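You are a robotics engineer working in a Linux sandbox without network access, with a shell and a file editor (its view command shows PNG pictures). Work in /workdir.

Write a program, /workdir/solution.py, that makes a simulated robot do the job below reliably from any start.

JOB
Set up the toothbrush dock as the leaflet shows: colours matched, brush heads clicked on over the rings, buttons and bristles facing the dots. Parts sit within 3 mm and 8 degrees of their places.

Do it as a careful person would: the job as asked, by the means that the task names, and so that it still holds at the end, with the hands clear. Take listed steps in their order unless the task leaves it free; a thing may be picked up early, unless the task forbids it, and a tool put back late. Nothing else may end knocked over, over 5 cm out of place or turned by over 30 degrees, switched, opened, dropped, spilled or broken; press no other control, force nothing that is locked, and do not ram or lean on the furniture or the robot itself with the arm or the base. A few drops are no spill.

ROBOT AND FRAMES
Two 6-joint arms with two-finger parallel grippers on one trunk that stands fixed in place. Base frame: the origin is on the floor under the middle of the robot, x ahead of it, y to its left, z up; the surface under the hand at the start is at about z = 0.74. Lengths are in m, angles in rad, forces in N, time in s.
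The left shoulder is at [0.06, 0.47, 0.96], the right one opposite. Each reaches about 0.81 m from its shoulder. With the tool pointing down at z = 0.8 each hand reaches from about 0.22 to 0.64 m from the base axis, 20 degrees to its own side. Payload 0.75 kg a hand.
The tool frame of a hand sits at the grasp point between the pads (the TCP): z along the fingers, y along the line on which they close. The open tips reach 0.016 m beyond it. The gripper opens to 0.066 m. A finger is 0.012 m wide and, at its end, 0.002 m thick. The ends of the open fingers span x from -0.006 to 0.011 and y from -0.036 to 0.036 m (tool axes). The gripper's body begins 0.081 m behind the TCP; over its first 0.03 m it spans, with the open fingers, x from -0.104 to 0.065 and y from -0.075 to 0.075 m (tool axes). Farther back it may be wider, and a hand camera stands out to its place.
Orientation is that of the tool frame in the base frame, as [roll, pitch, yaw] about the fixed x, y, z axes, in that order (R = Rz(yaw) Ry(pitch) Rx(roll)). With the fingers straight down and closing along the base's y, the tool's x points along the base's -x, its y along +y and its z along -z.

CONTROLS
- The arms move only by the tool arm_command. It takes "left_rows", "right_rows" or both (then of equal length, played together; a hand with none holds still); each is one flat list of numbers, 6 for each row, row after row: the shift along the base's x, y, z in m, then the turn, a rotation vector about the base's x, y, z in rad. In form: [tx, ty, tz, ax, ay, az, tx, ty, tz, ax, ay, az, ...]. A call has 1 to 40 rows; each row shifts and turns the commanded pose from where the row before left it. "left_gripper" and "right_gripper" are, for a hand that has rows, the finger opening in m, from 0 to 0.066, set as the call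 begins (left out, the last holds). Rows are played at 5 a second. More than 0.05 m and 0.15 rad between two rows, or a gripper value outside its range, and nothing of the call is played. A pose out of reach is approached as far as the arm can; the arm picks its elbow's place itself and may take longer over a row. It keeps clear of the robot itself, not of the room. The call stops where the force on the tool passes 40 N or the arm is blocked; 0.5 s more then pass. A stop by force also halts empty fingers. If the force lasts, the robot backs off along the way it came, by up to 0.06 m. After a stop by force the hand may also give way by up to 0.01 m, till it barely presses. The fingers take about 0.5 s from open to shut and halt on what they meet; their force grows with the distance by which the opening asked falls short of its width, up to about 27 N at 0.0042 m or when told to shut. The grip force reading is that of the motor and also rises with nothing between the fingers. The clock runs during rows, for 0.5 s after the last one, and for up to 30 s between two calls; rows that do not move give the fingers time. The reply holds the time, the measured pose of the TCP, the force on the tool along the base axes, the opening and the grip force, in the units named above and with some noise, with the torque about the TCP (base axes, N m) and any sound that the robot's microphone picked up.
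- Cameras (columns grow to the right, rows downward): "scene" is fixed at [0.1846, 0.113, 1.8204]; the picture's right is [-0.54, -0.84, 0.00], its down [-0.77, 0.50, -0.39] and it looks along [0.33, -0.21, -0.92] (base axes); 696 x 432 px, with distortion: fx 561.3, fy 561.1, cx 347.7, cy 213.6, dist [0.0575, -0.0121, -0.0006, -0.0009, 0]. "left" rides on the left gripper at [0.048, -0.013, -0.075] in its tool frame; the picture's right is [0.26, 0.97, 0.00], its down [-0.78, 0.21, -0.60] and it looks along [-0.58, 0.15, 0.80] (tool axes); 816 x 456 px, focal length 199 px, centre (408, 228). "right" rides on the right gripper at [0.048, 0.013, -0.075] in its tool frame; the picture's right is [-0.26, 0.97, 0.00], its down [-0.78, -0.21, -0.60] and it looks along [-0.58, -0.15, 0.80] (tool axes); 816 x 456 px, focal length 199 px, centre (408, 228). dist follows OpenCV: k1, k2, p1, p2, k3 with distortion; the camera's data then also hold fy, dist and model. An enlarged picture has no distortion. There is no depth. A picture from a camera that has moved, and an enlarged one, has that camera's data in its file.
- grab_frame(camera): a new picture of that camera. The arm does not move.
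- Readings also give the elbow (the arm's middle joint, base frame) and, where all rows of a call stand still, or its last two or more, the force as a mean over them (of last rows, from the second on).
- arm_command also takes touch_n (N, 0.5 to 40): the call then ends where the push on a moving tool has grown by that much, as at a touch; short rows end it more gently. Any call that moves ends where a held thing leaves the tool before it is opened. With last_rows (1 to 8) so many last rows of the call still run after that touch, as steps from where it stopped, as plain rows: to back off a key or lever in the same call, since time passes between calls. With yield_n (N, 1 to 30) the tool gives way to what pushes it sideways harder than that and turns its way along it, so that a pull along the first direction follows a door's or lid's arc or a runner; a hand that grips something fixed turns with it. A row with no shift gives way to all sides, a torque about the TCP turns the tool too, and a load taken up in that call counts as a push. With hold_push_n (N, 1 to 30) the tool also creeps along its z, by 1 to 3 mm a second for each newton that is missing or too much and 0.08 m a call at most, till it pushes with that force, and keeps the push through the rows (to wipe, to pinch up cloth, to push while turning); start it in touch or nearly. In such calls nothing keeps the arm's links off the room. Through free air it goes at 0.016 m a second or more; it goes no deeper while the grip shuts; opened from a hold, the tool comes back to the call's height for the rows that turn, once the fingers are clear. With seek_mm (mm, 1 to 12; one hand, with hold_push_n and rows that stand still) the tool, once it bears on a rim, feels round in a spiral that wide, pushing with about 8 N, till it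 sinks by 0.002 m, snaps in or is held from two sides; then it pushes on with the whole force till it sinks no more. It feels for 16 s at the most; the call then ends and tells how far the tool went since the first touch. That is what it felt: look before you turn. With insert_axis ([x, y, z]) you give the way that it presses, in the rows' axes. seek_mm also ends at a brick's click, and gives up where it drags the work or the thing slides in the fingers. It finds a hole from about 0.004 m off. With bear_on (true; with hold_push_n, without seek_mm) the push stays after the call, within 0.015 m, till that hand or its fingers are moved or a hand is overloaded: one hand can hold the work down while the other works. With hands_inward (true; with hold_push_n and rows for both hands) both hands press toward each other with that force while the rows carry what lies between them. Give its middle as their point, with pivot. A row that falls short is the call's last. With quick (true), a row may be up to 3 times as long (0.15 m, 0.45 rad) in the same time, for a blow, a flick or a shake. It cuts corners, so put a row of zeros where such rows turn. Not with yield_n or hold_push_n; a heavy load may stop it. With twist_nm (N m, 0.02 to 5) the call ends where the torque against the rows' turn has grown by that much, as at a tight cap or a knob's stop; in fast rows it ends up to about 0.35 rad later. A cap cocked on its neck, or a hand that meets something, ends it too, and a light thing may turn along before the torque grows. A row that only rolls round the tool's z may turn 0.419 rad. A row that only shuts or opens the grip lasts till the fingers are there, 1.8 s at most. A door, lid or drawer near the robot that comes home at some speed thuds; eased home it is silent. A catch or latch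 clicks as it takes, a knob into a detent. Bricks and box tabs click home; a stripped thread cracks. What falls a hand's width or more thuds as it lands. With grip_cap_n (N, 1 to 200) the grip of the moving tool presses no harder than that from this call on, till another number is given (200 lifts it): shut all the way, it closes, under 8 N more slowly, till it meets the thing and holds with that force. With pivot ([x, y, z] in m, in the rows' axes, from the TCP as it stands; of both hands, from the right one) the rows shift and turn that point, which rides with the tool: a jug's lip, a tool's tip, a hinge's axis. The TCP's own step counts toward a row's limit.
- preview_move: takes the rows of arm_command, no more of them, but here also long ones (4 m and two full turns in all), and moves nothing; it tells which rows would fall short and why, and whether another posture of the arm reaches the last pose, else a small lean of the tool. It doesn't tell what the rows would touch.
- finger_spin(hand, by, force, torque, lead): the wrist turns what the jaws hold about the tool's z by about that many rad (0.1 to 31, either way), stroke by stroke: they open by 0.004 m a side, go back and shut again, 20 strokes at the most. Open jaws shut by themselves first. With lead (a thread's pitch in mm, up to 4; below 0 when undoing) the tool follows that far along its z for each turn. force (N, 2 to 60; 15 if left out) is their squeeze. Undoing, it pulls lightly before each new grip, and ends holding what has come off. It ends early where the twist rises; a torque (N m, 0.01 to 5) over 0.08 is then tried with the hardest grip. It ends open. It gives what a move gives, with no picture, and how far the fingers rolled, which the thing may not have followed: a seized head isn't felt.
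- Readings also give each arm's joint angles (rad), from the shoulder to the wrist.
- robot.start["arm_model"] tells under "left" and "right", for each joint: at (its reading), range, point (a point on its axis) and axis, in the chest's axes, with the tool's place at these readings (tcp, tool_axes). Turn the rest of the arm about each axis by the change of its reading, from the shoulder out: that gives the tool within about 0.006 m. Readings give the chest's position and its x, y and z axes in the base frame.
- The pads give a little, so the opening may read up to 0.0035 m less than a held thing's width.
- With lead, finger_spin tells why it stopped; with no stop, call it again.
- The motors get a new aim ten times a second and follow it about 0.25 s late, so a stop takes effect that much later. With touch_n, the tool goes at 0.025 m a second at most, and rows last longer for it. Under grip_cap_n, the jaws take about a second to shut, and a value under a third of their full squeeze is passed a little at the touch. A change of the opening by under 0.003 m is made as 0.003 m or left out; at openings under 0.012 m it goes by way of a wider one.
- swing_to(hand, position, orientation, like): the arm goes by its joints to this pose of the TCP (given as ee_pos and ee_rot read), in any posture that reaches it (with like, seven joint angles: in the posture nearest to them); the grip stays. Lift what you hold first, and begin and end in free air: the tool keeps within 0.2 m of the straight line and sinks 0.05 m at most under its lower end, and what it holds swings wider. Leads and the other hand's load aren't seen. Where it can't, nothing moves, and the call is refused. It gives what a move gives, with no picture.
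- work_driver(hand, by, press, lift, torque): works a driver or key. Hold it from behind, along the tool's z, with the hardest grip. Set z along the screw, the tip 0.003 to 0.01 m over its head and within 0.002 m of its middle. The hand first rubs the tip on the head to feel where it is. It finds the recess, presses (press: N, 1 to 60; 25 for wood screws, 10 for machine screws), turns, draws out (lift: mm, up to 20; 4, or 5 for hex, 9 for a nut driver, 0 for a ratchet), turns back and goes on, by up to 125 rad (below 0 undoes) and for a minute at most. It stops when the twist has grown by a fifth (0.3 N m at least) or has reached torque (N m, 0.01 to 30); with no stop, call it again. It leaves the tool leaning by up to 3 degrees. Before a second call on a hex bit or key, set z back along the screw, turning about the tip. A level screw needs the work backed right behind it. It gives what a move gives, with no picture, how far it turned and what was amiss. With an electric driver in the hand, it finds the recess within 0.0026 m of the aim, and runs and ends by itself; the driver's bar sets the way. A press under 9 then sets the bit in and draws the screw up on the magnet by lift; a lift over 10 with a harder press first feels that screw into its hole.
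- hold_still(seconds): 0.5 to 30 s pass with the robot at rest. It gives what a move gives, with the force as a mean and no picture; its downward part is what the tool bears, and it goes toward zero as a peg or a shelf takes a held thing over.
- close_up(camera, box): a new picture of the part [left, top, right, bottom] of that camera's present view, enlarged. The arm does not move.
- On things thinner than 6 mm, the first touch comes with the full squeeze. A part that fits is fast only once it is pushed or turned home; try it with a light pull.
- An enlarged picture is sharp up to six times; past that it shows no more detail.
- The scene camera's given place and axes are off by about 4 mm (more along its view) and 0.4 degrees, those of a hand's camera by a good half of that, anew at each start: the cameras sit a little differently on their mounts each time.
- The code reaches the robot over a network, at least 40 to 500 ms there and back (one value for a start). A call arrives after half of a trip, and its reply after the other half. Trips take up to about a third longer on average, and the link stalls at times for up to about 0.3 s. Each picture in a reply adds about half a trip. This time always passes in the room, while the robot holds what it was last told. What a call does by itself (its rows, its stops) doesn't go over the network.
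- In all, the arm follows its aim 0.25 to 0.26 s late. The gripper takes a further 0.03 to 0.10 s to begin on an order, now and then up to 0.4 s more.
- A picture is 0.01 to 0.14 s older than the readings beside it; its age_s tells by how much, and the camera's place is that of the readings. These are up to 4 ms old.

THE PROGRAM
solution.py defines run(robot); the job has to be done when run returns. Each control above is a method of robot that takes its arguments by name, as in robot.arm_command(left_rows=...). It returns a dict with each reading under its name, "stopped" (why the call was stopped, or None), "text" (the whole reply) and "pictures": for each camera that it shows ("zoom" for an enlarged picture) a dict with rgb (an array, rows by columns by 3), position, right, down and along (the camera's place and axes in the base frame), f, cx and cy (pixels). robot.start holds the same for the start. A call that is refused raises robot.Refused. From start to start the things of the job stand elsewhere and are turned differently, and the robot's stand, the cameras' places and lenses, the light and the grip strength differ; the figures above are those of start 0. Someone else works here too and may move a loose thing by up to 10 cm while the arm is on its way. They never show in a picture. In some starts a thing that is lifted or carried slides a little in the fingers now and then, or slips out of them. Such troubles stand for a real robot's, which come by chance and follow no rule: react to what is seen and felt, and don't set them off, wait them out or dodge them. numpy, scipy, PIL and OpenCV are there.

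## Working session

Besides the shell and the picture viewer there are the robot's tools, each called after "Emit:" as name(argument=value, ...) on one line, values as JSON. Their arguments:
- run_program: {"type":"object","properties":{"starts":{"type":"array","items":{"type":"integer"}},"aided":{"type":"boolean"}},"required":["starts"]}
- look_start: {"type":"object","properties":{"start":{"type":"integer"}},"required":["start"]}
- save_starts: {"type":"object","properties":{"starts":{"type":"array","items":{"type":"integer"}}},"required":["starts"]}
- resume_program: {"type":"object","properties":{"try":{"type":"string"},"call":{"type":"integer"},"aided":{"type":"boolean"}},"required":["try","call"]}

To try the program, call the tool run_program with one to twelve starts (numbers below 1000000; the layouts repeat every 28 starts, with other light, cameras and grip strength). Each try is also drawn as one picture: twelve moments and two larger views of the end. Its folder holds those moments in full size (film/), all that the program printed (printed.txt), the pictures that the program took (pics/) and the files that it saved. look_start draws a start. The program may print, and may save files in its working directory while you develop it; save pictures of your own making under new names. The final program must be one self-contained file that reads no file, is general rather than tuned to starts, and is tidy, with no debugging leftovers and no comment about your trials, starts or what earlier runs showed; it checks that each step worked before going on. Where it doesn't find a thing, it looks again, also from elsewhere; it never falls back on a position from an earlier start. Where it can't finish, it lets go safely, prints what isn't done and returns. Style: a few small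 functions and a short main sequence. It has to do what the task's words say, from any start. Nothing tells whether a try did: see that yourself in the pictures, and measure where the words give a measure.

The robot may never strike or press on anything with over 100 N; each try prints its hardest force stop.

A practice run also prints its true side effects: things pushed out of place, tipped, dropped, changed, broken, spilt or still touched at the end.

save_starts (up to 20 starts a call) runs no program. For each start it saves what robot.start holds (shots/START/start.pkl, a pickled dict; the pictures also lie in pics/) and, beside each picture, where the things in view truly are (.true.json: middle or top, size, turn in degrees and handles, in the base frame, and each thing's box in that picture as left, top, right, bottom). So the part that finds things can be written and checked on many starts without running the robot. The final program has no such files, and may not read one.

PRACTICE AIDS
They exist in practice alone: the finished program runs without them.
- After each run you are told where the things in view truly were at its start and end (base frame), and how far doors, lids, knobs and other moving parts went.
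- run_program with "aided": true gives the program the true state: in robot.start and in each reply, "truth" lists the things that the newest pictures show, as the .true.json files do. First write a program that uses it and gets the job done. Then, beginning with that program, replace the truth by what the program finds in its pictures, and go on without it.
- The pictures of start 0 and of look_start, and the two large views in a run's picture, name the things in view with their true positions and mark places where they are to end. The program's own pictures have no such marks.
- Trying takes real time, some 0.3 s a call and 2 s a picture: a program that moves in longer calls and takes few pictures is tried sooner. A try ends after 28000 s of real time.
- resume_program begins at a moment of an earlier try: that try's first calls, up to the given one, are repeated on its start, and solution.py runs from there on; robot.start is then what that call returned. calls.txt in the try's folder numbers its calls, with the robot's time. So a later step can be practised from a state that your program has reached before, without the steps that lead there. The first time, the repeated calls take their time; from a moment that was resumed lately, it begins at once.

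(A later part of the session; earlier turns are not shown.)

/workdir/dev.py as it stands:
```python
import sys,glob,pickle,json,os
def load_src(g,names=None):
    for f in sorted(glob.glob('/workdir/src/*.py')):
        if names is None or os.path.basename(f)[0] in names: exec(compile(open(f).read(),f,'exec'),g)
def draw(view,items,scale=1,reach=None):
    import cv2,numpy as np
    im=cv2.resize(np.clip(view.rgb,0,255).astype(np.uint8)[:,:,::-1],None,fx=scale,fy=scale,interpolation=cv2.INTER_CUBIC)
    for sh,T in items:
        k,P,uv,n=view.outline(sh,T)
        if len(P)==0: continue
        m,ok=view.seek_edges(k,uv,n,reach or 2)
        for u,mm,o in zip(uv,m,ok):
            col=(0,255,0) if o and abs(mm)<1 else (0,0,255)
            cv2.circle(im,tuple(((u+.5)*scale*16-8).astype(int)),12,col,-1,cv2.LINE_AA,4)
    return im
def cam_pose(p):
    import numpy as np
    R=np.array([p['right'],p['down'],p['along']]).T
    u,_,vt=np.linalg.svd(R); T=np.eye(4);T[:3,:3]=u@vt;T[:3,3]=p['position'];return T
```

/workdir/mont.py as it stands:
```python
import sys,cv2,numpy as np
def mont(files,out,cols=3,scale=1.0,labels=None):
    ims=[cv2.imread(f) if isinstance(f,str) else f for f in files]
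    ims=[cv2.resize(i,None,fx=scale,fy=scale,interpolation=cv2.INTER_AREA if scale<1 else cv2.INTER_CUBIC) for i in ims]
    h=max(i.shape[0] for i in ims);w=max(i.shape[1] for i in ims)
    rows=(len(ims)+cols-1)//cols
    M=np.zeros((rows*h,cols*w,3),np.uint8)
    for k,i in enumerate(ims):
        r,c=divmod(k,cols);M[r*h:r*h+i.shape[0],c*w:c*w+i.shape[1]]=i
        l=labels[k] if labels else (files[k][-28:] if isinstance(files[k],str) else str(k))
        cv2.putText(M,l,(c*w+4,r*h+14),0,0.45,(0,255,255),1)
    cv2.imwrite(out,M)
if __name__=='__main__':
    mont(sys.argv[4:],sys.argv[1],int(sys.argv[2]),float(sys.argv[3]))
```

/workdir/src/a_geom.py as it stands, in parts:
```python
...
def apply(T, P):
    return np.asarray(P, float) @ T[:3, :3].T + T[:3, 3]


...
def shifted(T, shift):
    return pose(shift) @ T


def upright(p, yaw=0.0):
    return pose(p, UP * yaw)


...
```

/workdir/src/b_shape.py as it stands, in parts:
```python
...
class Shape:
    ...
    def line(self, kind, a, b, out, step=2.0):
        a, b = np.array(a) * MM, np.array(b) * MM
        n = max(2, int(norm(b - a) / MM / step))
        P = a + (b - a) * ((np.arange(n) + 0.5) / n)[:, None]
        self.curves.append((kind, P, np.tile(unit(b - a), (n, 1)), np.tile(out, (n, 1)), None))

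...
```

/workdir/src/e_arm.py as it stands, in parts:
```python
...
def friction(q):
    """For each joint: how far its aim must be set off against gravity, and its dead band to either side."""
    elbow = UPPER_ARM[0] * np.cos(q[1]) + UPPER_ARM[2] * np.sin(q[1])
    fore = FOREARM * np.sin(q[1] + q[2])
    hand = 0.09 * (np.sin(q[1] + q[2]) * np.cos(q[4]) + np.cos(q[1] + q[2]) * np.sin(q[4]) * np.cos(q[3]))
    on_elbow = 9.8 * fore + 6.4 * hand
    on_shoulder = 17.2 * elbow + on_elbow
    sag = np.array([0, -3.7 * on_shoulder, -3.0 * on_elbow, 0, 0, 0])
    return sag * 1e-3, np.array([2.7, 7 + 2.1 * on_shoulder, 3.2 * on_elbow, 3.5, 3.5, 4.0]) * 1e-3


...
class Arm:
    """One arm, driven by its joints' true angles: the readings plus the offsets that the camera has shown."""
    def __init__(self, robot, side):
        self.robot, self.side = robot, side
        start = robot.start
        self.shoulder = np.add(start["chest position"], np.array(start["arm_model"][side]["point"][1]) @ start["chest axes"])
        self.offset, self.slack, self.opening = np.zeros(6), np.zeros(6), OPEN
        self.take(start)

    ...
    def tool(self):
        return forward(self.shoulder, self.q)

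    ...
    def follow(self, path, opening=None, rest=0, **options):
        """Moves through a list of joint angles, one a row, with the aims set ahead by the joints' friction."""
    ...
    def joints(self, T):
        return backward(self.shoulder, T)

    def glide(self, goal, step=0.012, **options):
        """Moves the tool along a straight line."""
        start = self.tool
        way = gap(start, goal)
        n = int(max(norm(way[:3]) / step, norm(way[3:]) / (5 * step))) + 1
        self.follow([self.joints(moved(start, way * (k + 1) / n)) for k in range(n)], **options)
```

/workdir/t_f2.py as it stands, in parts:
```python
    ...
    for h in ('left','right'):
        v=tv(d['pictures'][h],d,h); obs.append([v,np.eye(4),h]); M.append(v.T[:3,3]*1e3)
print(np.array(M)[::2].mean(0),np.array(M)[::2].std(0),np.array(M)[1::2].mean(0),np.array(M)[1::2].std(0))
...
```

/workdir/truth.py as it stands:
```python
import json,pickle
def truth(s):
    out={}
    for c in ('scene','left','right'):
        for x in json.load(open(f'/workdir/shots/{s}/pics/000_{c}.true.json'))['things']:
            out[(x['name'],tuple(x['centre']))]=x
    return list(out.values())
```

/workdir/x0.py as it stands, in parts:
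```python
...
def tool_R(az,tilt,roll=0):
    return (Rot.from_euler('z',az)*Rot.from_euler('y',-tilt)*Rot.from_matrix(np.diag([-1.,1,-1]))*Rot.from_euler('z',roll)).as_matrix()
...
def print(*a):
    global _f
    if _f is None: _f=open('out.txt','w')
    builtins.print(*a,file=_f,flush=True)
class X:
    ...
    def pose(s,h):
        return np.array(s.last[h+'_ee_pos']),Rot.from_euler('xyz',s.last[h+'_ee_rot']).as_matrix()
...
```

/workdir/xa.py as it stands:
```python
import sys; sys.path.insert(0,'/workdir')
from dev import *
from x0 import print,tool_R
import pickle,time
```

View /workdir/v/a.png

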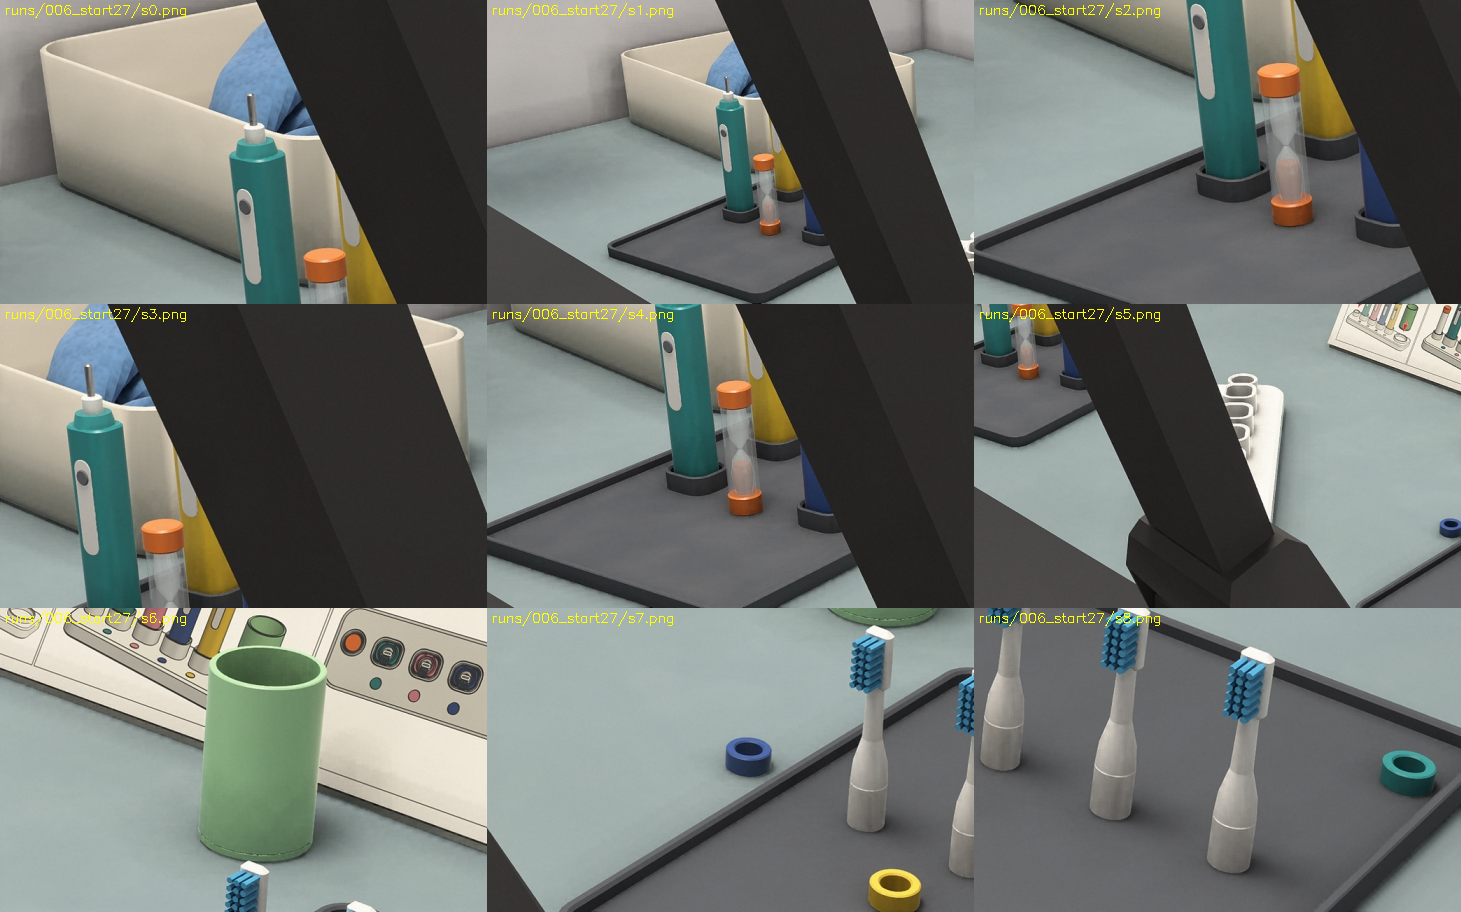

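```bash
cd /workdir && sed -i 's/np.array(\[2.7, 7 + 2.1 \* on_shoulder, 3.2 \* on_elbow, 3.5, 3.5, 4.0\])/np.array([2.0, 7 + 2.1 * on_shoulder, 3.2 * on_elbow, 1.5, 1.5, 1.5])/' src/e_arm.py && cat > xb.py <<'EOF'
# experiment helpers (start 27 known offsets)
OFF27={'right':np.array([2.9,12.4,-12.4,-23.1,23.3,-20.5])*1e-3,'left':np.array([-11.2,6.4,-7.3,42.6,8.9,75.4])*1e-3}
LOG=[]
def mount(robot,side):
    s=robot.start
    return inv(pose(s[side+'_ee_pos'],Rotation.from_euler('xyz',s[side+'_ee_rot']).as_matrix()))@cam_pose(s['pictures'][side])
def jmove(arm,T,**kw):
    q0,q1=arm.q,arm.joints(T); n=int(np.abs(q1-q0).max()/0.08)+1
    arm.follow([q0+(q1-q0)*(k+1)/n for k in range(n)],**kw); rep(arm,T)
def rep(arm,T,tag=''):
    print(tag,arm.side,'at',arm.tool[:3,3],'err',gap(T,arm.tool)*1e3,'F',arm.force,'w',arm.width,arm.reply['stopped'],[l for l in arm.reply['text'].split('\n') if 'sound' in l.lower() or 'heard' in l.lower()])
def pic(arm,name,P=None,k=3,cam=None):
    cam=cam or arm.side; robot=arm.robot
    if P is None: r=robot.grab_frame(camera=cam); p=r['pictures'][cam]
    else:
        w=robot.start['pictures'][cam] if cam in robot.start['pictures'] else START['pictures'][cam]
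        C=cam_pose(w) if cam=='scene' else arm.tool@arm.mount
        d=apply(inv(C),P); u=d[:2]/d[2]*w['f']+[w['cx'],w['cy']]; H,W=w['rgb'].shape[:2]; h=np.array([W,H])/2/k
        u=np.clip(u,h,[W,H]-h)
        r=robot.close_up(camera=cam,box=[int(x) for x in (*(u-h),*(u+h))]); p=r['pictures']['zoom']
    cv2.imwrite(name+'.png',p['rgb'][:,:,::-1]); LOG.append((name,cam,p,arm.tool,arm.read,r.get('truth'),arm.width))
    pickle.dump(LOG,open('log.pkl','wb'))
    return p
START=pickle.load(open('/workdir/shots/27/start.pkl','rb'))
def arms(robot):
    out=[]
    for s in ('left','right'):
        a=Arm(robot,s) if 'arm_model' in robot.start else None
        a.offset=OFF27[s].copy(); 
        a.mount=inv(pose(START[s+'_ee_pos'],Rotation.from_euler('xyz',START[s+'_ee_rot']).as_matrix()))@cam_pose(START['pictures'][s])
        out.append(a)
    return out
def tr(r,name):
    return [(t['centre'],t['yaw'],t['tilt']) for t in r.get('truth',[]) if name in t['name']]
EOF
cat > solution.py <<'EOF'
exec(open('/workdir/xa.py').read()); load_src(globals(),'abde'); exec(open('/workdir/xb.py').read())
def run(robot):
    L,R=arms(robot)
    jmove(L,pose((0.25,0.33,1.05),tool_R(-20*DEG,20*DEG)))
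    D=upright((0.424,-0.041,TABLE),-137*DEG)
    G=pose(apply(D,(0.002,0.006,0.0425)),tool_R(43*DEG,0))
    jmove(R,shifted(G,UP*0.08)); pic(R,'a0')
    R.glide(shifted(G,UP*0.03),opening=0.05); rep(R,G); pic(R,'a1')
    R.glide(G); rep(R,G); pic(R,'a2')
    R.follow([R.q],opening=0,rest=3); rep(R,G); pic(R,'a3')
    G1=shifted(G,UP*0.02)
    R.glide(G1); rep(R,G1); pic(R,'a4'); pic(R,'s4',cam='scene'); print(R.reply['text']); print(tr(robot.grab_frame(camera='scene'),'dock'))
    D2=upright((0.34,-0.04,TABLE),-90*DEG)
    G2=D2@inv(D)@G
    R.glide(shifted(G2,UP*0.02)); rep(R,G2); pic(R,'a5')
    R.glide(G2,step=0.004); rep(R,G2)
    R.follow([R.q],opening=0.05,rest=3); rep(R,G2)
    R.glide(shifted(G2,UP*0.1)); pic(R,'a6')
EOF
```

```text
(no output)
```

Emit:
run_program(starts=[27], aided=true)

```text
start 27: the program ran to its end; ended at 28 s after 19 calls; force stops 0; side effects: none; picture: runs/013_start27/film.png
truly, at the start (base frame, m): toothbrush dock middle [0.424, -0.041, 0.761], turned -137.0 degrees; teal toothbrush handle middle [0.429, 0.311, 0.82], turned -78.0 degrees; teal marker ring middle [0.556, -0.453, 0.749], turned -153.0 degrees; pink toothbrush handle middle [0.52, 0.217, 0.82], turned -78.0 degrees; pink marker ring middle [0.416, -0.5, 0.744], turned 35.0 degrees; blue toothbrush handle middle [0.451, 0.203, 0.82], turned -78.0 degrees; blue marker ring middle [0.48, -0.237, 0.744], turned 98.0 degrees; yellow toothbrush handle middle [0.498, 0.325, 0.82], turned -78.0 degrees; yellow marker ring middle [0.434, -0.336, 0.749], turned 130.0 degrees; rinse beaker middle [0.634, -0.192, 0.781], turned 41.0 degrees; sand timer middle [0.427, 0.254, 0.785], turned 30.0 degrees; brush head middle [0.468, -0.299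, 0.785], turned -90.0 degrees; brush head middle [0.468, -0.343, 0.785], turned -90.0 degrees; brush head middle [0.468, -0.387, 0.785], turned -90.0 degrees; brush head middle [0.468, -0.431, 0.785], turned -90.0 degrees; brush head tray middle [0.465, -0.365, 0.749], turned -90.0 degrees
truly, at the end (base frame, m): toothbrush dock middle [0.338, -0.039, 0.761], turned -105.0 degrees; teal toothbrush handle middle [0.429, 0.311, 0.82], turned -78.0 degrees; teal marker ring middle [0.556, -0.453, 0.749], turned -153.0 degrees; pink toothbrush handle middle [0.52, 0.217, 0.82], turned -78.0 degrees; pink marker ring middle [0.416, -0.5, 0.744], turned 35.0 degrees; blue toothbrush handle middle [0.451, 0.203, 0.82], turned -78.0 degrees; blue marker ring middle [0.48, -0.237, 0.744], turned 98.0 degrees; yellow toothbrush handle middle [0.498, 0.325, 0.82], turned -78.0 degrees; yellow marker ring middle [0.434, -0.336, 0.749], turned 130.0 degrees; rinse beaker middle [0.634, -0.192, 0.781], turned 41.0 degrees; sand timer middle [0.427, 0.254, 0.785], turned 30.0 degrees; brush head middle [0.468, -0.299, 0.785], turned -90.0 degrees; brush head middle [0.468, -0.343, 0.785], turned -90.0 degrees; brush head middle [0.468, -0.387, 0.785], turned -90.0 degrees; brush head middle [0.468, -0.431, 0.785], turned -90.0 degrees; handle tray middle [0.435, 0.256, 0.748], turned -78.0 degrees
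```

```bash
cd /workdir && cat runs/013_start27/out.txt; cat runs/013_start27/printed.txt; python3 mont.py v/a.png 3 0.7 runs/013_start27/a[0-6].png runs/013_start27/s4.png
```

```text
 left at [0.2509 0.3295 1.0466] err [ 0.899  -0.4663 -3.4048 13.1571 10.7869  6.0154] F [ 2.  -3.   1.7] w 0.066 None []
 right at [ 0.427  -0.0479  0.8632] err [ 0.3527 -1.1461  0.6615 -7.4765  6.8579 -5.4375] F [-5.7 -6.6 -0.6] w 0.066 None []
 right at [ 0.4256 -0.046   0.8089] err [-1.0725  0.7081 26.4421 -4.5272  1.6872  4.6226] F [1.9 0.7 2. ] w 0.0499 None []
 right at [ 0.4252 -0.046   0.7815] err [-1.4377  0.7994 -0.9581  3.3085 -3.392   2.2804] F [-0.1  0.2  2. ] w 0.0499 None []
 right at [ 0.4261 -0.0472  0.7811] err [-0.5319 -0.4019 -1.4357 -0.3587 -5.3624  0.1805] F [-0.4  1.2  6.3] w 0.0301 None []
 right at [ 0.4248 -0.0488  0.7887] err [ -1.8763  -2.0511 -13.8429 -15.1463  10.9465   0.2165] F [ -1.2  -0.5 -10.9] w 0.0301 None []
time_s: 15.3
left_ee_pos: [0.2458, 0.3276, 1.0435]
left_ee_rot: [-3.082, 0.321, 2.902]
left_wrist_force: [2.1, -1.8, 1.2]
left_wrist_torque: [0.0, 0.09, -0.01]
left_grip_width: 0.066
left_gripper_force: 0.1
left_joint angles: [0.737, -0.627, 0.0, 2.215, -0.103, 1.243, 0.504]
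left_elbow: [-0.0349, 0.5558, 1.238]
right_ee_pos: [0.4247, -0.0447, 0.7921]
right_ee_rot: [3.121, 0.002, -2.422]
right_wrist_force: [-1.2, -0.5, -10.9]
right_wrist_torque: [0.05, -0.15, 0.01]
right_grip_width: 0.0301
right_gripper_force: 29.2
right_joint angles: [0.855, 0.932, 0.0, 0.976, 0.023, 1.23, 0.127]
right_elbow: [0.241, -0.2618, 1.091]
right joints allow a turn about the tool's z of: [2.793, -3.142]
chest position: [0.0002, 0.0001, 0.9598]
chest axes: [[1.0, 0.0, -0.0001], [0.0, 1.0, 0.0], [0.0001, 0.0, 1.0]]
[([0.423, -0.042, 0.771], -138.0, 1)]
 right at [ 0.3502 -0.0554  0.7769] err [  4.1967 -13.3581  -5.6283 -45.6597  42.7358 -35.0248] F [ 13.7  13.  -10.8] w 0.0319 None []
 right at [ 0.3423 -0.0457  0.7765] err [ -3.7484  -3.6513  -6.0285 -22.9762  16.7692   3.8621] F [-2.6 -0.8 -4. ] w 0.0316 stopped in row 5 (right hand): the arm was blocked; the commanded pose is now the measured one []
 right at [ 0.3431 -0.0465  0.7764] err [ -2.8569  -4.4514  -6.1275 -22.9802  16.8468   3.8757] F [0.9 0.9 0.6] w 0.0496 None []
```

View /workdir/v/a.png

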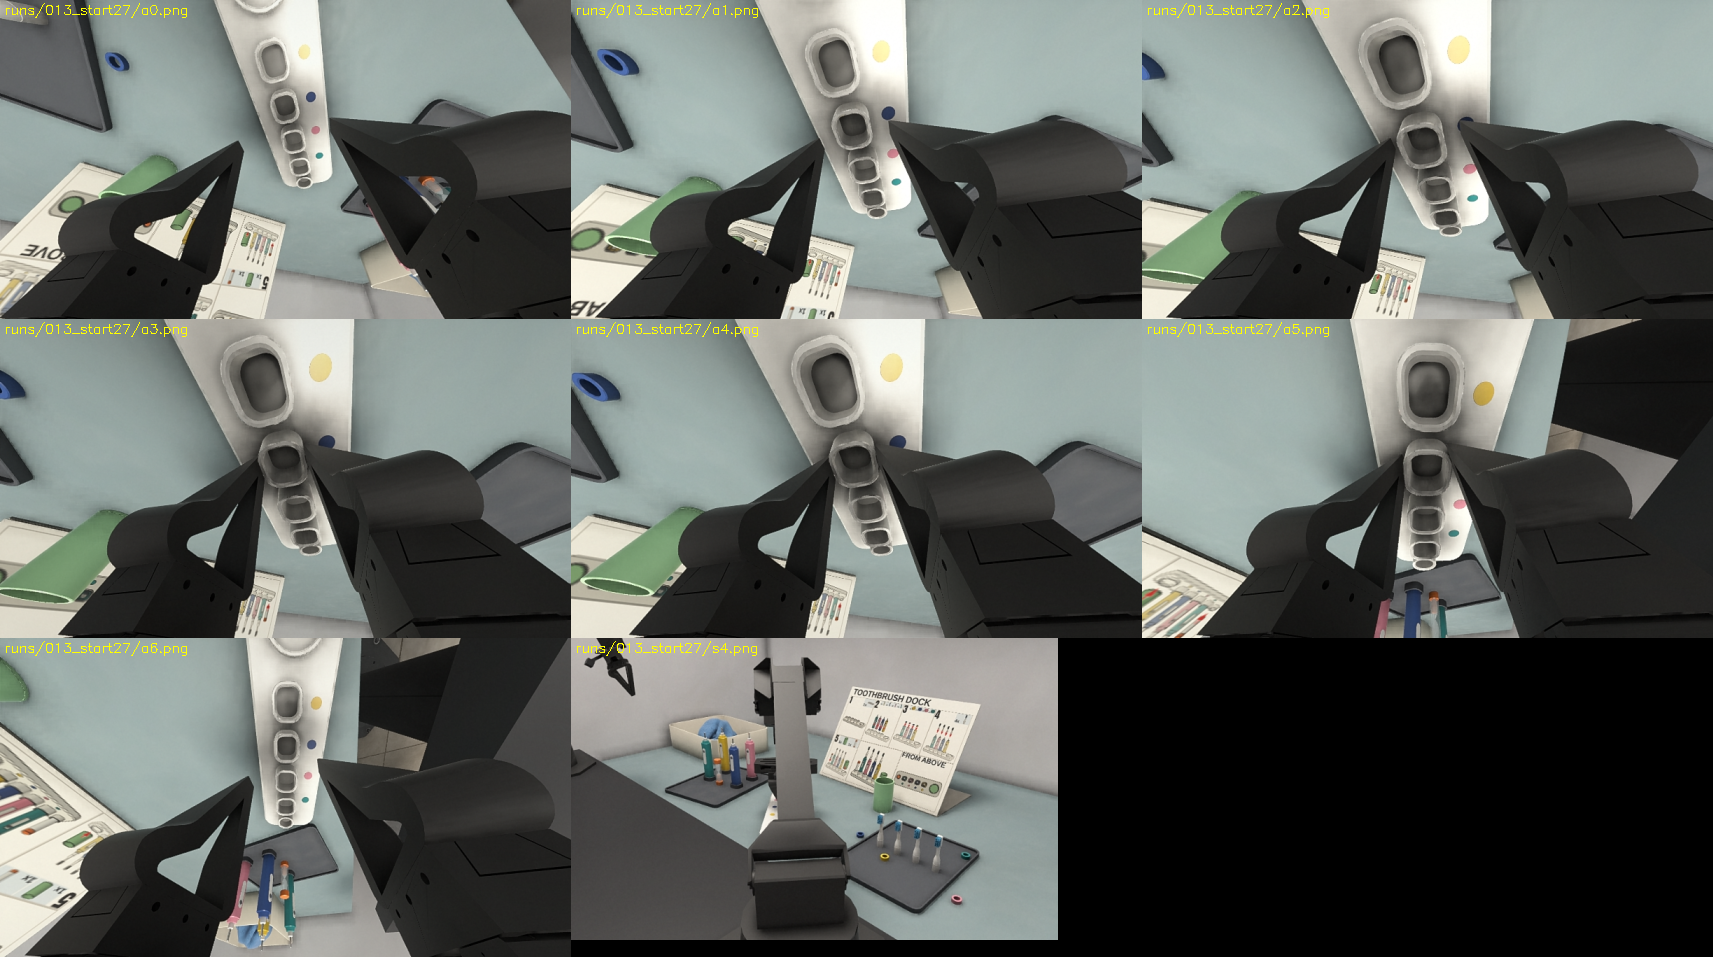

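```bash
cd /workdir && cat > solution.py <<'EOF'
exec(open('/workdir/xa.py').read()); load_src(globals(),'abde'); exec(open('/workdir/xb.py').read())
def run(robot):
    L,R=arms(robot)
    jmove(L,pose((0.25,0.33,1.05),tool_R(-20*DEG,20*DEG)))
    D=upright((0.424,-0.041,TABLE),-137*DEG)
    G=pose(apply(D,(0.002,0.006,0.0425)),tool_R(43*DEG,0))
    jmove(R,shifted(G,UP*0.08))
    for dz in (-0.02,0.02,-0.02,0.02):
        T=shifted(R.tool,UP*dz); R.glide(T); rep(R,T); print(robot.hold_still(seconds=1)['right_wrist_force'])
    R.glide(shifted(G,UP*0.03),opening=0.05)
    R.glide(G); rep(R,G)
    R.follow([R.q],opening=0,rest=3); rep(R,G)
    for dz in (0.02,0.02,0.02,0.02,-0.02,0.02,-0.02):
        T=shifted(R.tool,UP*dz); R.glide(T); rep(R,T); print(robot.hold_still(seconds=1)['right_wrist_force'], (R.miss*1e3))
    print(tr(robot.grab_frame(camera='scene'),'dock'))
    D2=upright((0.35,-0.04,TABLE),-90*DEG)
    G2=D2@inv(D)@G
    R.glide(shifted(G2,UP*0.05)); rep(R,shifted(G2,UP*0.05)); pic(R,'a5')
    print(tr(robot.grab_frame(camera='scene'),'dock'))
    for k in range(4):
        T=shifted(R.tool,-UP*0.005); R.glide(T,step=0.004); rep(R,T)
    R.glide(G2,step=0.004); rep(R,G2)
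    R.follow([R.q],opening=0.05,rest=3); rep(R,G2)
    R.glide(shifted(G2,UP*0.1)); pic(R,'a6')
EOF
```

```text
(no output)
```

Emit:
run_program(starts=[27], aided=true)

```text
start 27: the program ran to its end; ended at 64 s after 39 calls; force stops 0; side effects: none; picture: runs/014_start27/film.png
truly, at the start (base frame, m): toothbrush dock middle [0.424, -0.041, 0.761], turned -137.0 degrees; teal toothbrush handle middle [0.429, 0.311, 0.82], turned -78.0 degrees; teal marker ring middle [0.556, -0.453, 0.749], turned -153.0 degrees; pink toothbrush handle middle [0.52, 0.217, 0.82], turned -78.0 degrees; pink marker ring middle [0.416, -0.5, 0.744], turned 35.0 degrees; blue toothbrush handle middle [0.451, 0.203, 0.82], turned -78.0 degrees; blue marker ring middle [0.48, -0.237, 0.744], turned 98.0 degrees; yellow toothbrush handle middle [0.498, 0.325, 0.82], turned -78.0 degrees; yellow marker ring middle [0.434, -0.336, 0.749], turned 130.0 degrees; rinse beaker middle [0.634, -0.192, 0.781], turned 41.0 degrees; sand timer middle [0.427, 0.254, 0.785], turned 30.0 degrees; brush head middle [0.468, -0.299, 0.785], turned -90.0 degrees; brush head middle [0.468, -0.343, 0.785], turned -90.0 degrees; brush head middle [0.468, -0.387, 0.785], turned -90.0 degrees; brush head middle [0.468, -0.431, 0.785], turned -90.0 degrees; brush head tray middle [0.465, -0.365, 0.749], turned -90.0 degrees
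truly, at the end (base frame, m): toothbrush dock middle [0.354, -0.04, 0.761], turned -109.0 degrees; teal toothbrush handle middle [0.429, 0.311, 0.82], turned -78.0 degrees; teal marker ring middle [0.556, -0.453, 0.749], turned -153.0 degrees; pink toothbrush handle middle [0.52, 0.217, 0.82], turned -78.0 degrees; pink marker ring middle [0.416, -0.5, 0.744], turned 35.0 degrees; blue toothbrush handle middle [0.451, 0.203, 0.82], turned -78.0 degrees; blue marker ring middle [0.48, -0.237, 0.744], turned 98.0 degrees; yellow toothbrush handle middle [0.498, 0.325, 0.82], turned -78.0 degrees; yellow marker ring middle [0.434, -0.336, 0.749], turned 130.0 degrees; rinse beaker middle [0.634, -0.192, 0.781], turned 41.0 degrees; sand timer middle [0.427, 0.254, 0.785], turned 30.0 degrees; brush head middle [0.468, -0.299, 0.785], turned -90.0 degrees; brush head middle [0.468, -0.343, 0.785], turned -90.0 degrees; brush head middle [0.468, -0.387, 0.785], turned -90.0 degrees; brush head middle [0.468, -0.431, 0.785], turned -90.0 degrees; handle tray middle [0.435, 0.256, 0.748], turned -78.0 degrees
```

```bash
cd /workdir && cat runs/014_start27/out.txt
```

```text
 left at [0.2509 0.3295 1.0466] err [ 0.899  -0.4663 -3.4048 13.1571 10.7869  6.0154] F [ 2.  -3.   1.7] w 0.066 None []
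 right at [ 0.427  -0.0479  0.8632] err [ 0.3527 -1.1461  0.6615 -7.4765  6.8579 -5.4375] F [-5.7 -6.6 -0.6] w 0.066 None []
 right at [ 0.4261 -0.0477  0.8397] err [-0.8769  0.1913 -3.4338  0.017  -2.4897  6.4267] F [1.1 1.2 1.8] w 0.066 None []
[1.2, 0.6, 1.8]
 right at [ 0.4278 -0.0451  0.8587] err [ 1.6523  2.5967 -1.0136  4.6526 -2.5535  0.8693] F [-0.7 -0.8 -2.9] w 0.066 None []
[0.3, 0.1, -1.8]
 right at [ 0.4263 -0.0462  0.8393] err [-1.4611 -1.1206  0.6063 -6.0102  3.9994 -0.0533] F [0.3 0.8 0.9] w 0.066 None []
[1.0, -0.6, 2.0]
 right at [ 0.4275 -0.0444  0.8594] err [ 1.1697  1.8138  0.1035  3.8405 -4.6754 -0.1042] F [ 0.   0.2 -3. ] w 0.066 None []
[-0.8, 0.5, -2.7]
 right at [ 0.4265 -0.045   0.7821] err [-0.1551  1.761  -0.3662  2.0801  0.9097  2.0008] F [-4.6 -5.9  1.4] w 0.0499 None []
 right at [ 0.4281 -0.0458  0.7819] err [ 1.4456  0.9626 -0.5563  0.4084 -3.2613  0.9415] F [-8.  -9.6  4. ] w 0.0301 None []
 right at [ 0.4251 -0.049   0.784 ] err [ -2.9579  -3.233  -17.8981 -16.1083  16.4488  -0.6167] F [  0.9   0.7 -11.5] w 0.0301 None []
[1.2, 1.2, -10.8] [  0.4613 -28.1639  -7.5084  -1.973   12.7269   0.4633]
 right at [ 0.4222 -0.0527  0.7887] err [ -2.9346  -3.6394 -15.363  -21.7199  18.0773  -1.8438] F [  2.7   4.4 -13.3] w 0.0301 None []
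[4.6, 5.0, -13.9] [  0.1169 -27.5409  -0.3016   0.5369  -0.4112  -1.8958]
 right at [ 0.4215 -0.0535  0.7985] err [ -0.6423  -0.8366 -10.2102 -14.3148  12.7018   0.9535] F [  6.    6.9 -15.5] w 0.0301 None []
[8.1, 8.3, -14.5] [  0.1676 -27.6509  17.9531  -0.1532  -9.4378   1.1747]
 right at [ 0.42   -0.0558  0.7997] err [ -1.5721  -2.3105 -18.7266 -11.5905   8.4128  -0.2079] F [ 2.1  1.5 -5.9] w 0.0301 stopped in row 3 (right hand): the arm was blocked; the commanded pose is now the measured one []
[-2.0, -1.3, -6.2] [  0.146  -26.0732 -14.5807   1.2685  26.3856  -0.4445]
 right at [ 0.4177 -0.0593  0.7782] err [ -2.2912  -3.4763  -1.5571 -15.2905  14.6079   0.6296] F [-4.9 -7.2 18.5] w 0.0304 None []
[-3.3, -5.0, 19.3] [  1.3049  -3.5056   0.1184  -0.8436 -17.7329   2.2513]
 right at [ 0.4167 -0.0603  0.778 ] err [ -0.993   -1.0069 -20.1722  -4.6672   5.2219  -0.1355] F [ 1.   1.7 -9.5] w 0.0301 None []
[0.6, 0.9, -9.4] [  0.157  -31.3078  -9.2233  -0.8826  33.5825   0.2802]
 right at [ 0.4169 -0.061   0.776 ] err [ 0.1897 -0.6933 17.9938  1.37   -1.3488  2.194 ] F [-11.6 -14.6  19.9] w 0.0301 None []
[-9.1, -12.2, 19.6] [  0.9341  34.619   -5.4099   0.4691 -27.2886   2.9914]
[([0.41, -0.059, 0.761], -137.0, 0)]
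 right at [ 0.3544 -0.0576  0.7767] err [ -1.5979 -15.6155 -55.7772 -75.2694  36.4476 -30.2719] F [13.1 12.9 -9. ] w 0.0322 None []
[([0.349, -0.062, 0.761], -110.0, 0)]
 right at [ 0.3481 -0.0561  0.7781] err [-6.2758  1.535   6.386   6.237   5.2444 20.9296] F [  5.2   5.8 -10.8] w 0.0322 None []
 right at [ 0.3485 -0.0543  0.7779] err [ 0.3724  1.8104  4.7487  8.9311 -3.1575  2.2993] F [ 4.9  5.5 -6.1] w 0.0319 None []
 right at [ 0.3485 -0.0541  0.7777] err [-0.0112  0.2177  4.8785  4.9436 -3.0931  0.2678] F [ 1.4  1.9 -4.2] w 0.0319 None []
 right at [ 0.3487 -0.0537  0.7776] err [ 0.1988  0.3143  4.8886  2.8976 -4.0905  0.2326] F [0.6 0.5 2.5] w 0.0319 None []
 right at [ 0.3565 -0.0382  0.7836] err [ 0.5471  3.7526  1.0748  9.3253 -5.819   6.4552] F [  2.3   2.2 -11.5] w 0.0319 None []
 right at [ 0.3614 -0.031   0.8037] err [  5.3736  10.9881  21.2196  50.6448 -32.8293   6.1003] F [ 1.2  2.  -3.5] w 0.0499 None []
```

```bash
cd /workdir && cat > t_lay.py <<'EOF'
import numpy as np,cv2
from truth import truth
ims=[]
def P(x,y): return (int((0.62-y)*330),int((0.85-x)*330))
for s in range(28):
    im=np.full((220,410,3),255,np.uint8)
    cv2.line(im,P(.27,.6),P(.27,-.6),(0,0,0),1)
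    names=set()
    for t in truth(s):
        c=t['centre'];a=np.radians(t['yaw']);sx,sy=np.array(t['size'][:2])/2; n=t['name']; names.add(n)
        pts=np.array([P(c[0]+u*sx*np.cos(a)-v*sy*np.sin(a),c[1]+u*sx*np.sin(a)+v*sy*np.cos(a)) for u,v in((1,1),(1,-1),(-1,-1),(-1,1))])
        col=(0,0,255) if 'ring' in n else (0,160,0) if 'beaker' in n else (0,140,255) if 'timer' in n else (255,0,0) if 'dock' in n else (80,80,80)
        cv2.polylines(im,[pts],True,col,1,cv2.LINE_AA)
        if 'dock' in n:
            cv2.circle(im,P(c[0]+.11*np.cos(a),c[1]+.11*np.sin(a)),8,col,1); cv2.putText(im,'%d: %.2f %.2f %d'%(s,c[0],c[1],t['yaw']),(3,14),0,.5,(0,0,0))
    cv2.rectangle(im,(0,0),(409,219),(200,200,200))
    ims.append(im)
cv2.imwrite('v/a.png',np.vstack([np.hstack(ims[i:i+4]) for i in range(0,28,4)]))
print(names)
EOF
python3 t_lay.py
```

```text
Traceback (most recent call last):
  File "/workdir/t_lay.py", line 10, in <module>
    c=t['centre'];a=np.radians(t['yaw']);sx,sy=np.array(t['size'][:2])/2; n=t['name']; names.add(n)
                               ~^^^^^^^
KeyError: 'yaw'
```

View /workdir/v/a.png

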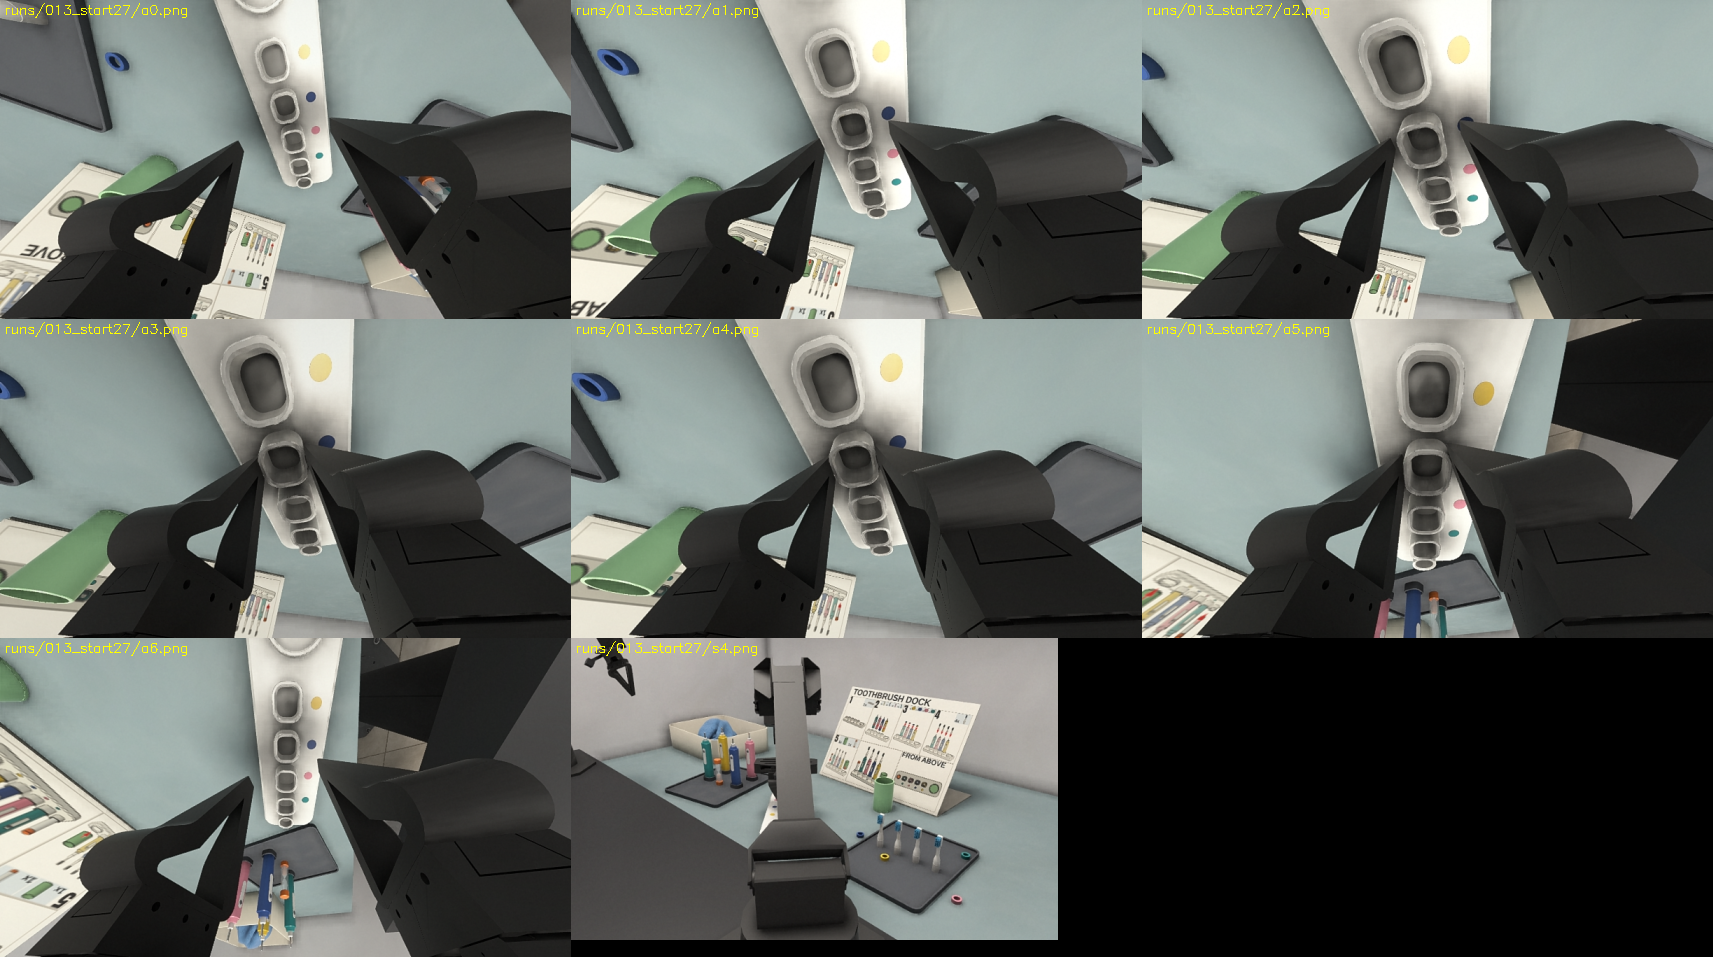

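```bash
cd /workdir && sed -i "s/np.radians(t\['yaw'\])/np.radians(t.get('yaw',0))/" t_lay.py && python3 t_lay.py
```

```text
Traceback (most recent call last):
  File "/workdir/t_lay.py", line 10, in <module>
    c=t['centre'];a=np.radians(t.get('yaw',0));sx,sy=np.array(t['size'][:2])/2; n=t['name']; names.add(n)
                                                              ~^^^^^^^^
KeyError: 'size'
```

View /workdir/v/a.png

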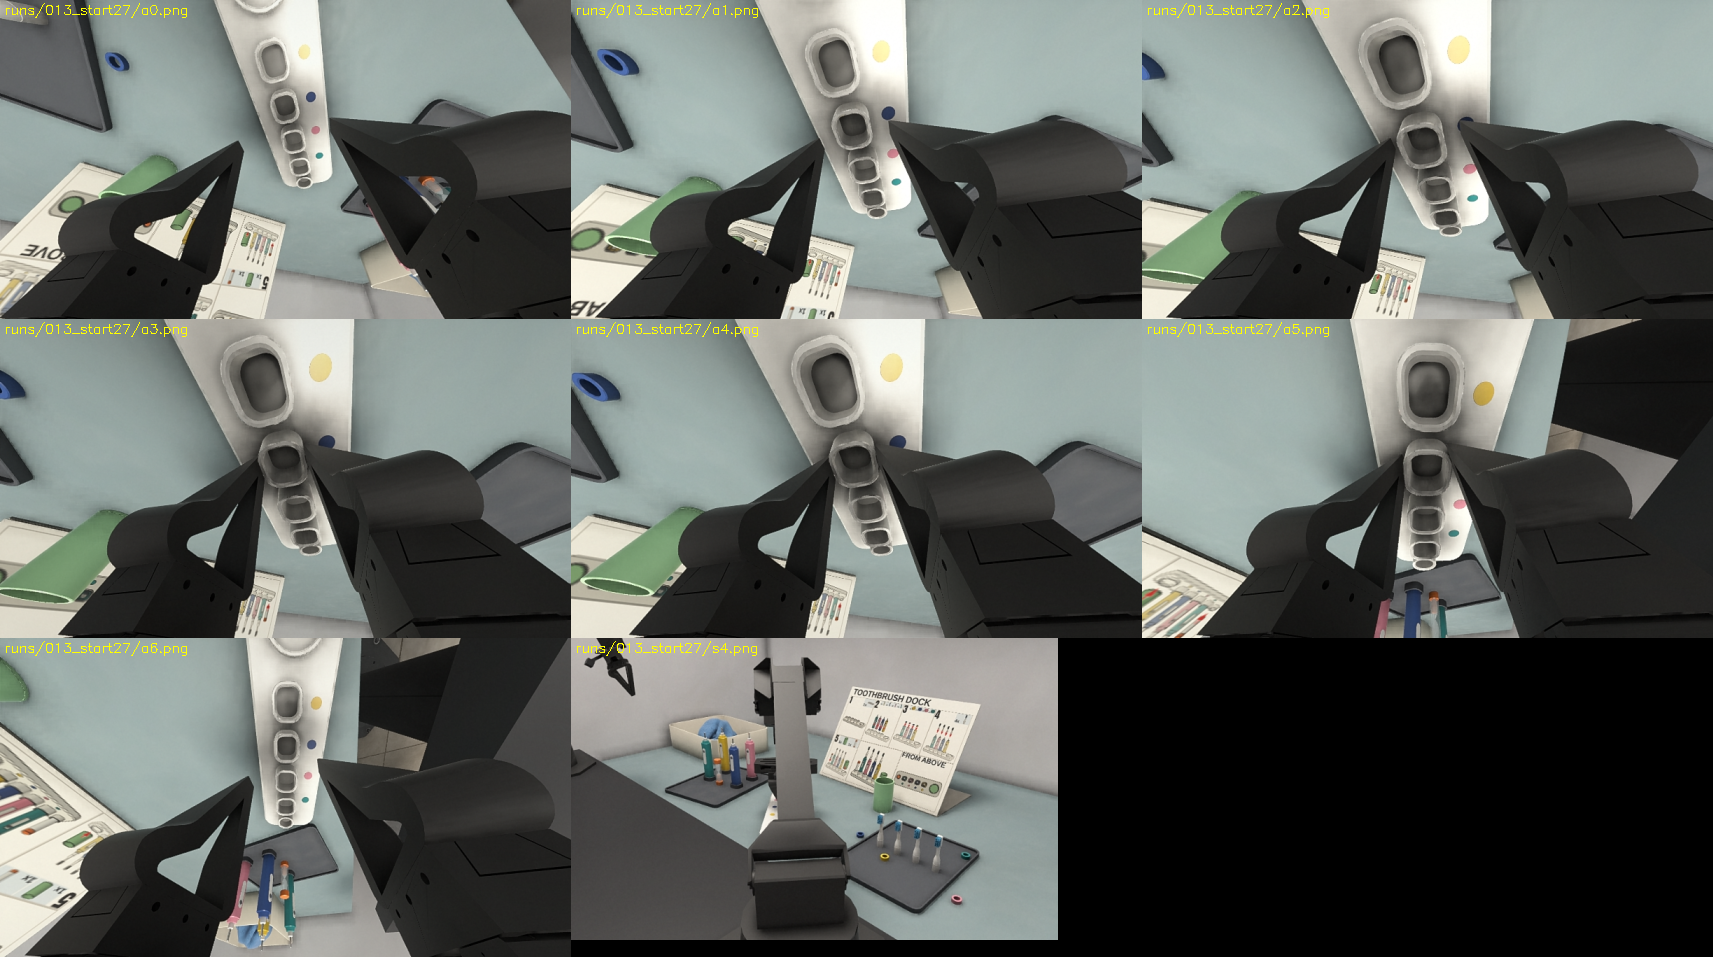

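```bash
cd /workdir && python3 -c "
from truth import truth
for s in range(28):
    for t in truth(s):
        if 'size' not in t or 'yaw' not in t: print(s,t)
" | head -5; sed -i "s/    for t in truth(s):/    for t in [t for t in truth(s) if 'size' in t]:/" t_lay.py && python3 t_lay.py
```

```text
23 {'name': 'blue pyjama top', 'centre': [0.643, 0.529, 0.776], 'corners': [[0.742, 0.494, 0.746], [0.572, 0.629, 0.748], [0.542, 0.58, 0.748], [0.69, 0.412, 0.752]], 'top_z': 0.855, 'own_corners': [[0.564, 0.525, 0.745], [0.636, 0.533, 0.745], [0.692, 0.431, 0.745], [0.588, 0.606, 0.745]], 'lies_open': 0.2, 'neck': [0.727, 0.506, 0.749]}
{'brush head tray', 'brush head', 'toothbrush dock', 'pink toothbrush handle', 'yellow toothbrush handle', 'rinse beaker', 'teal marker ring', 'blue toothbrush handle', 'yellow marker ring', 'blue marker ring', 'pink marker ring', 'sand timer', 'teal toothbrush handle'}
```

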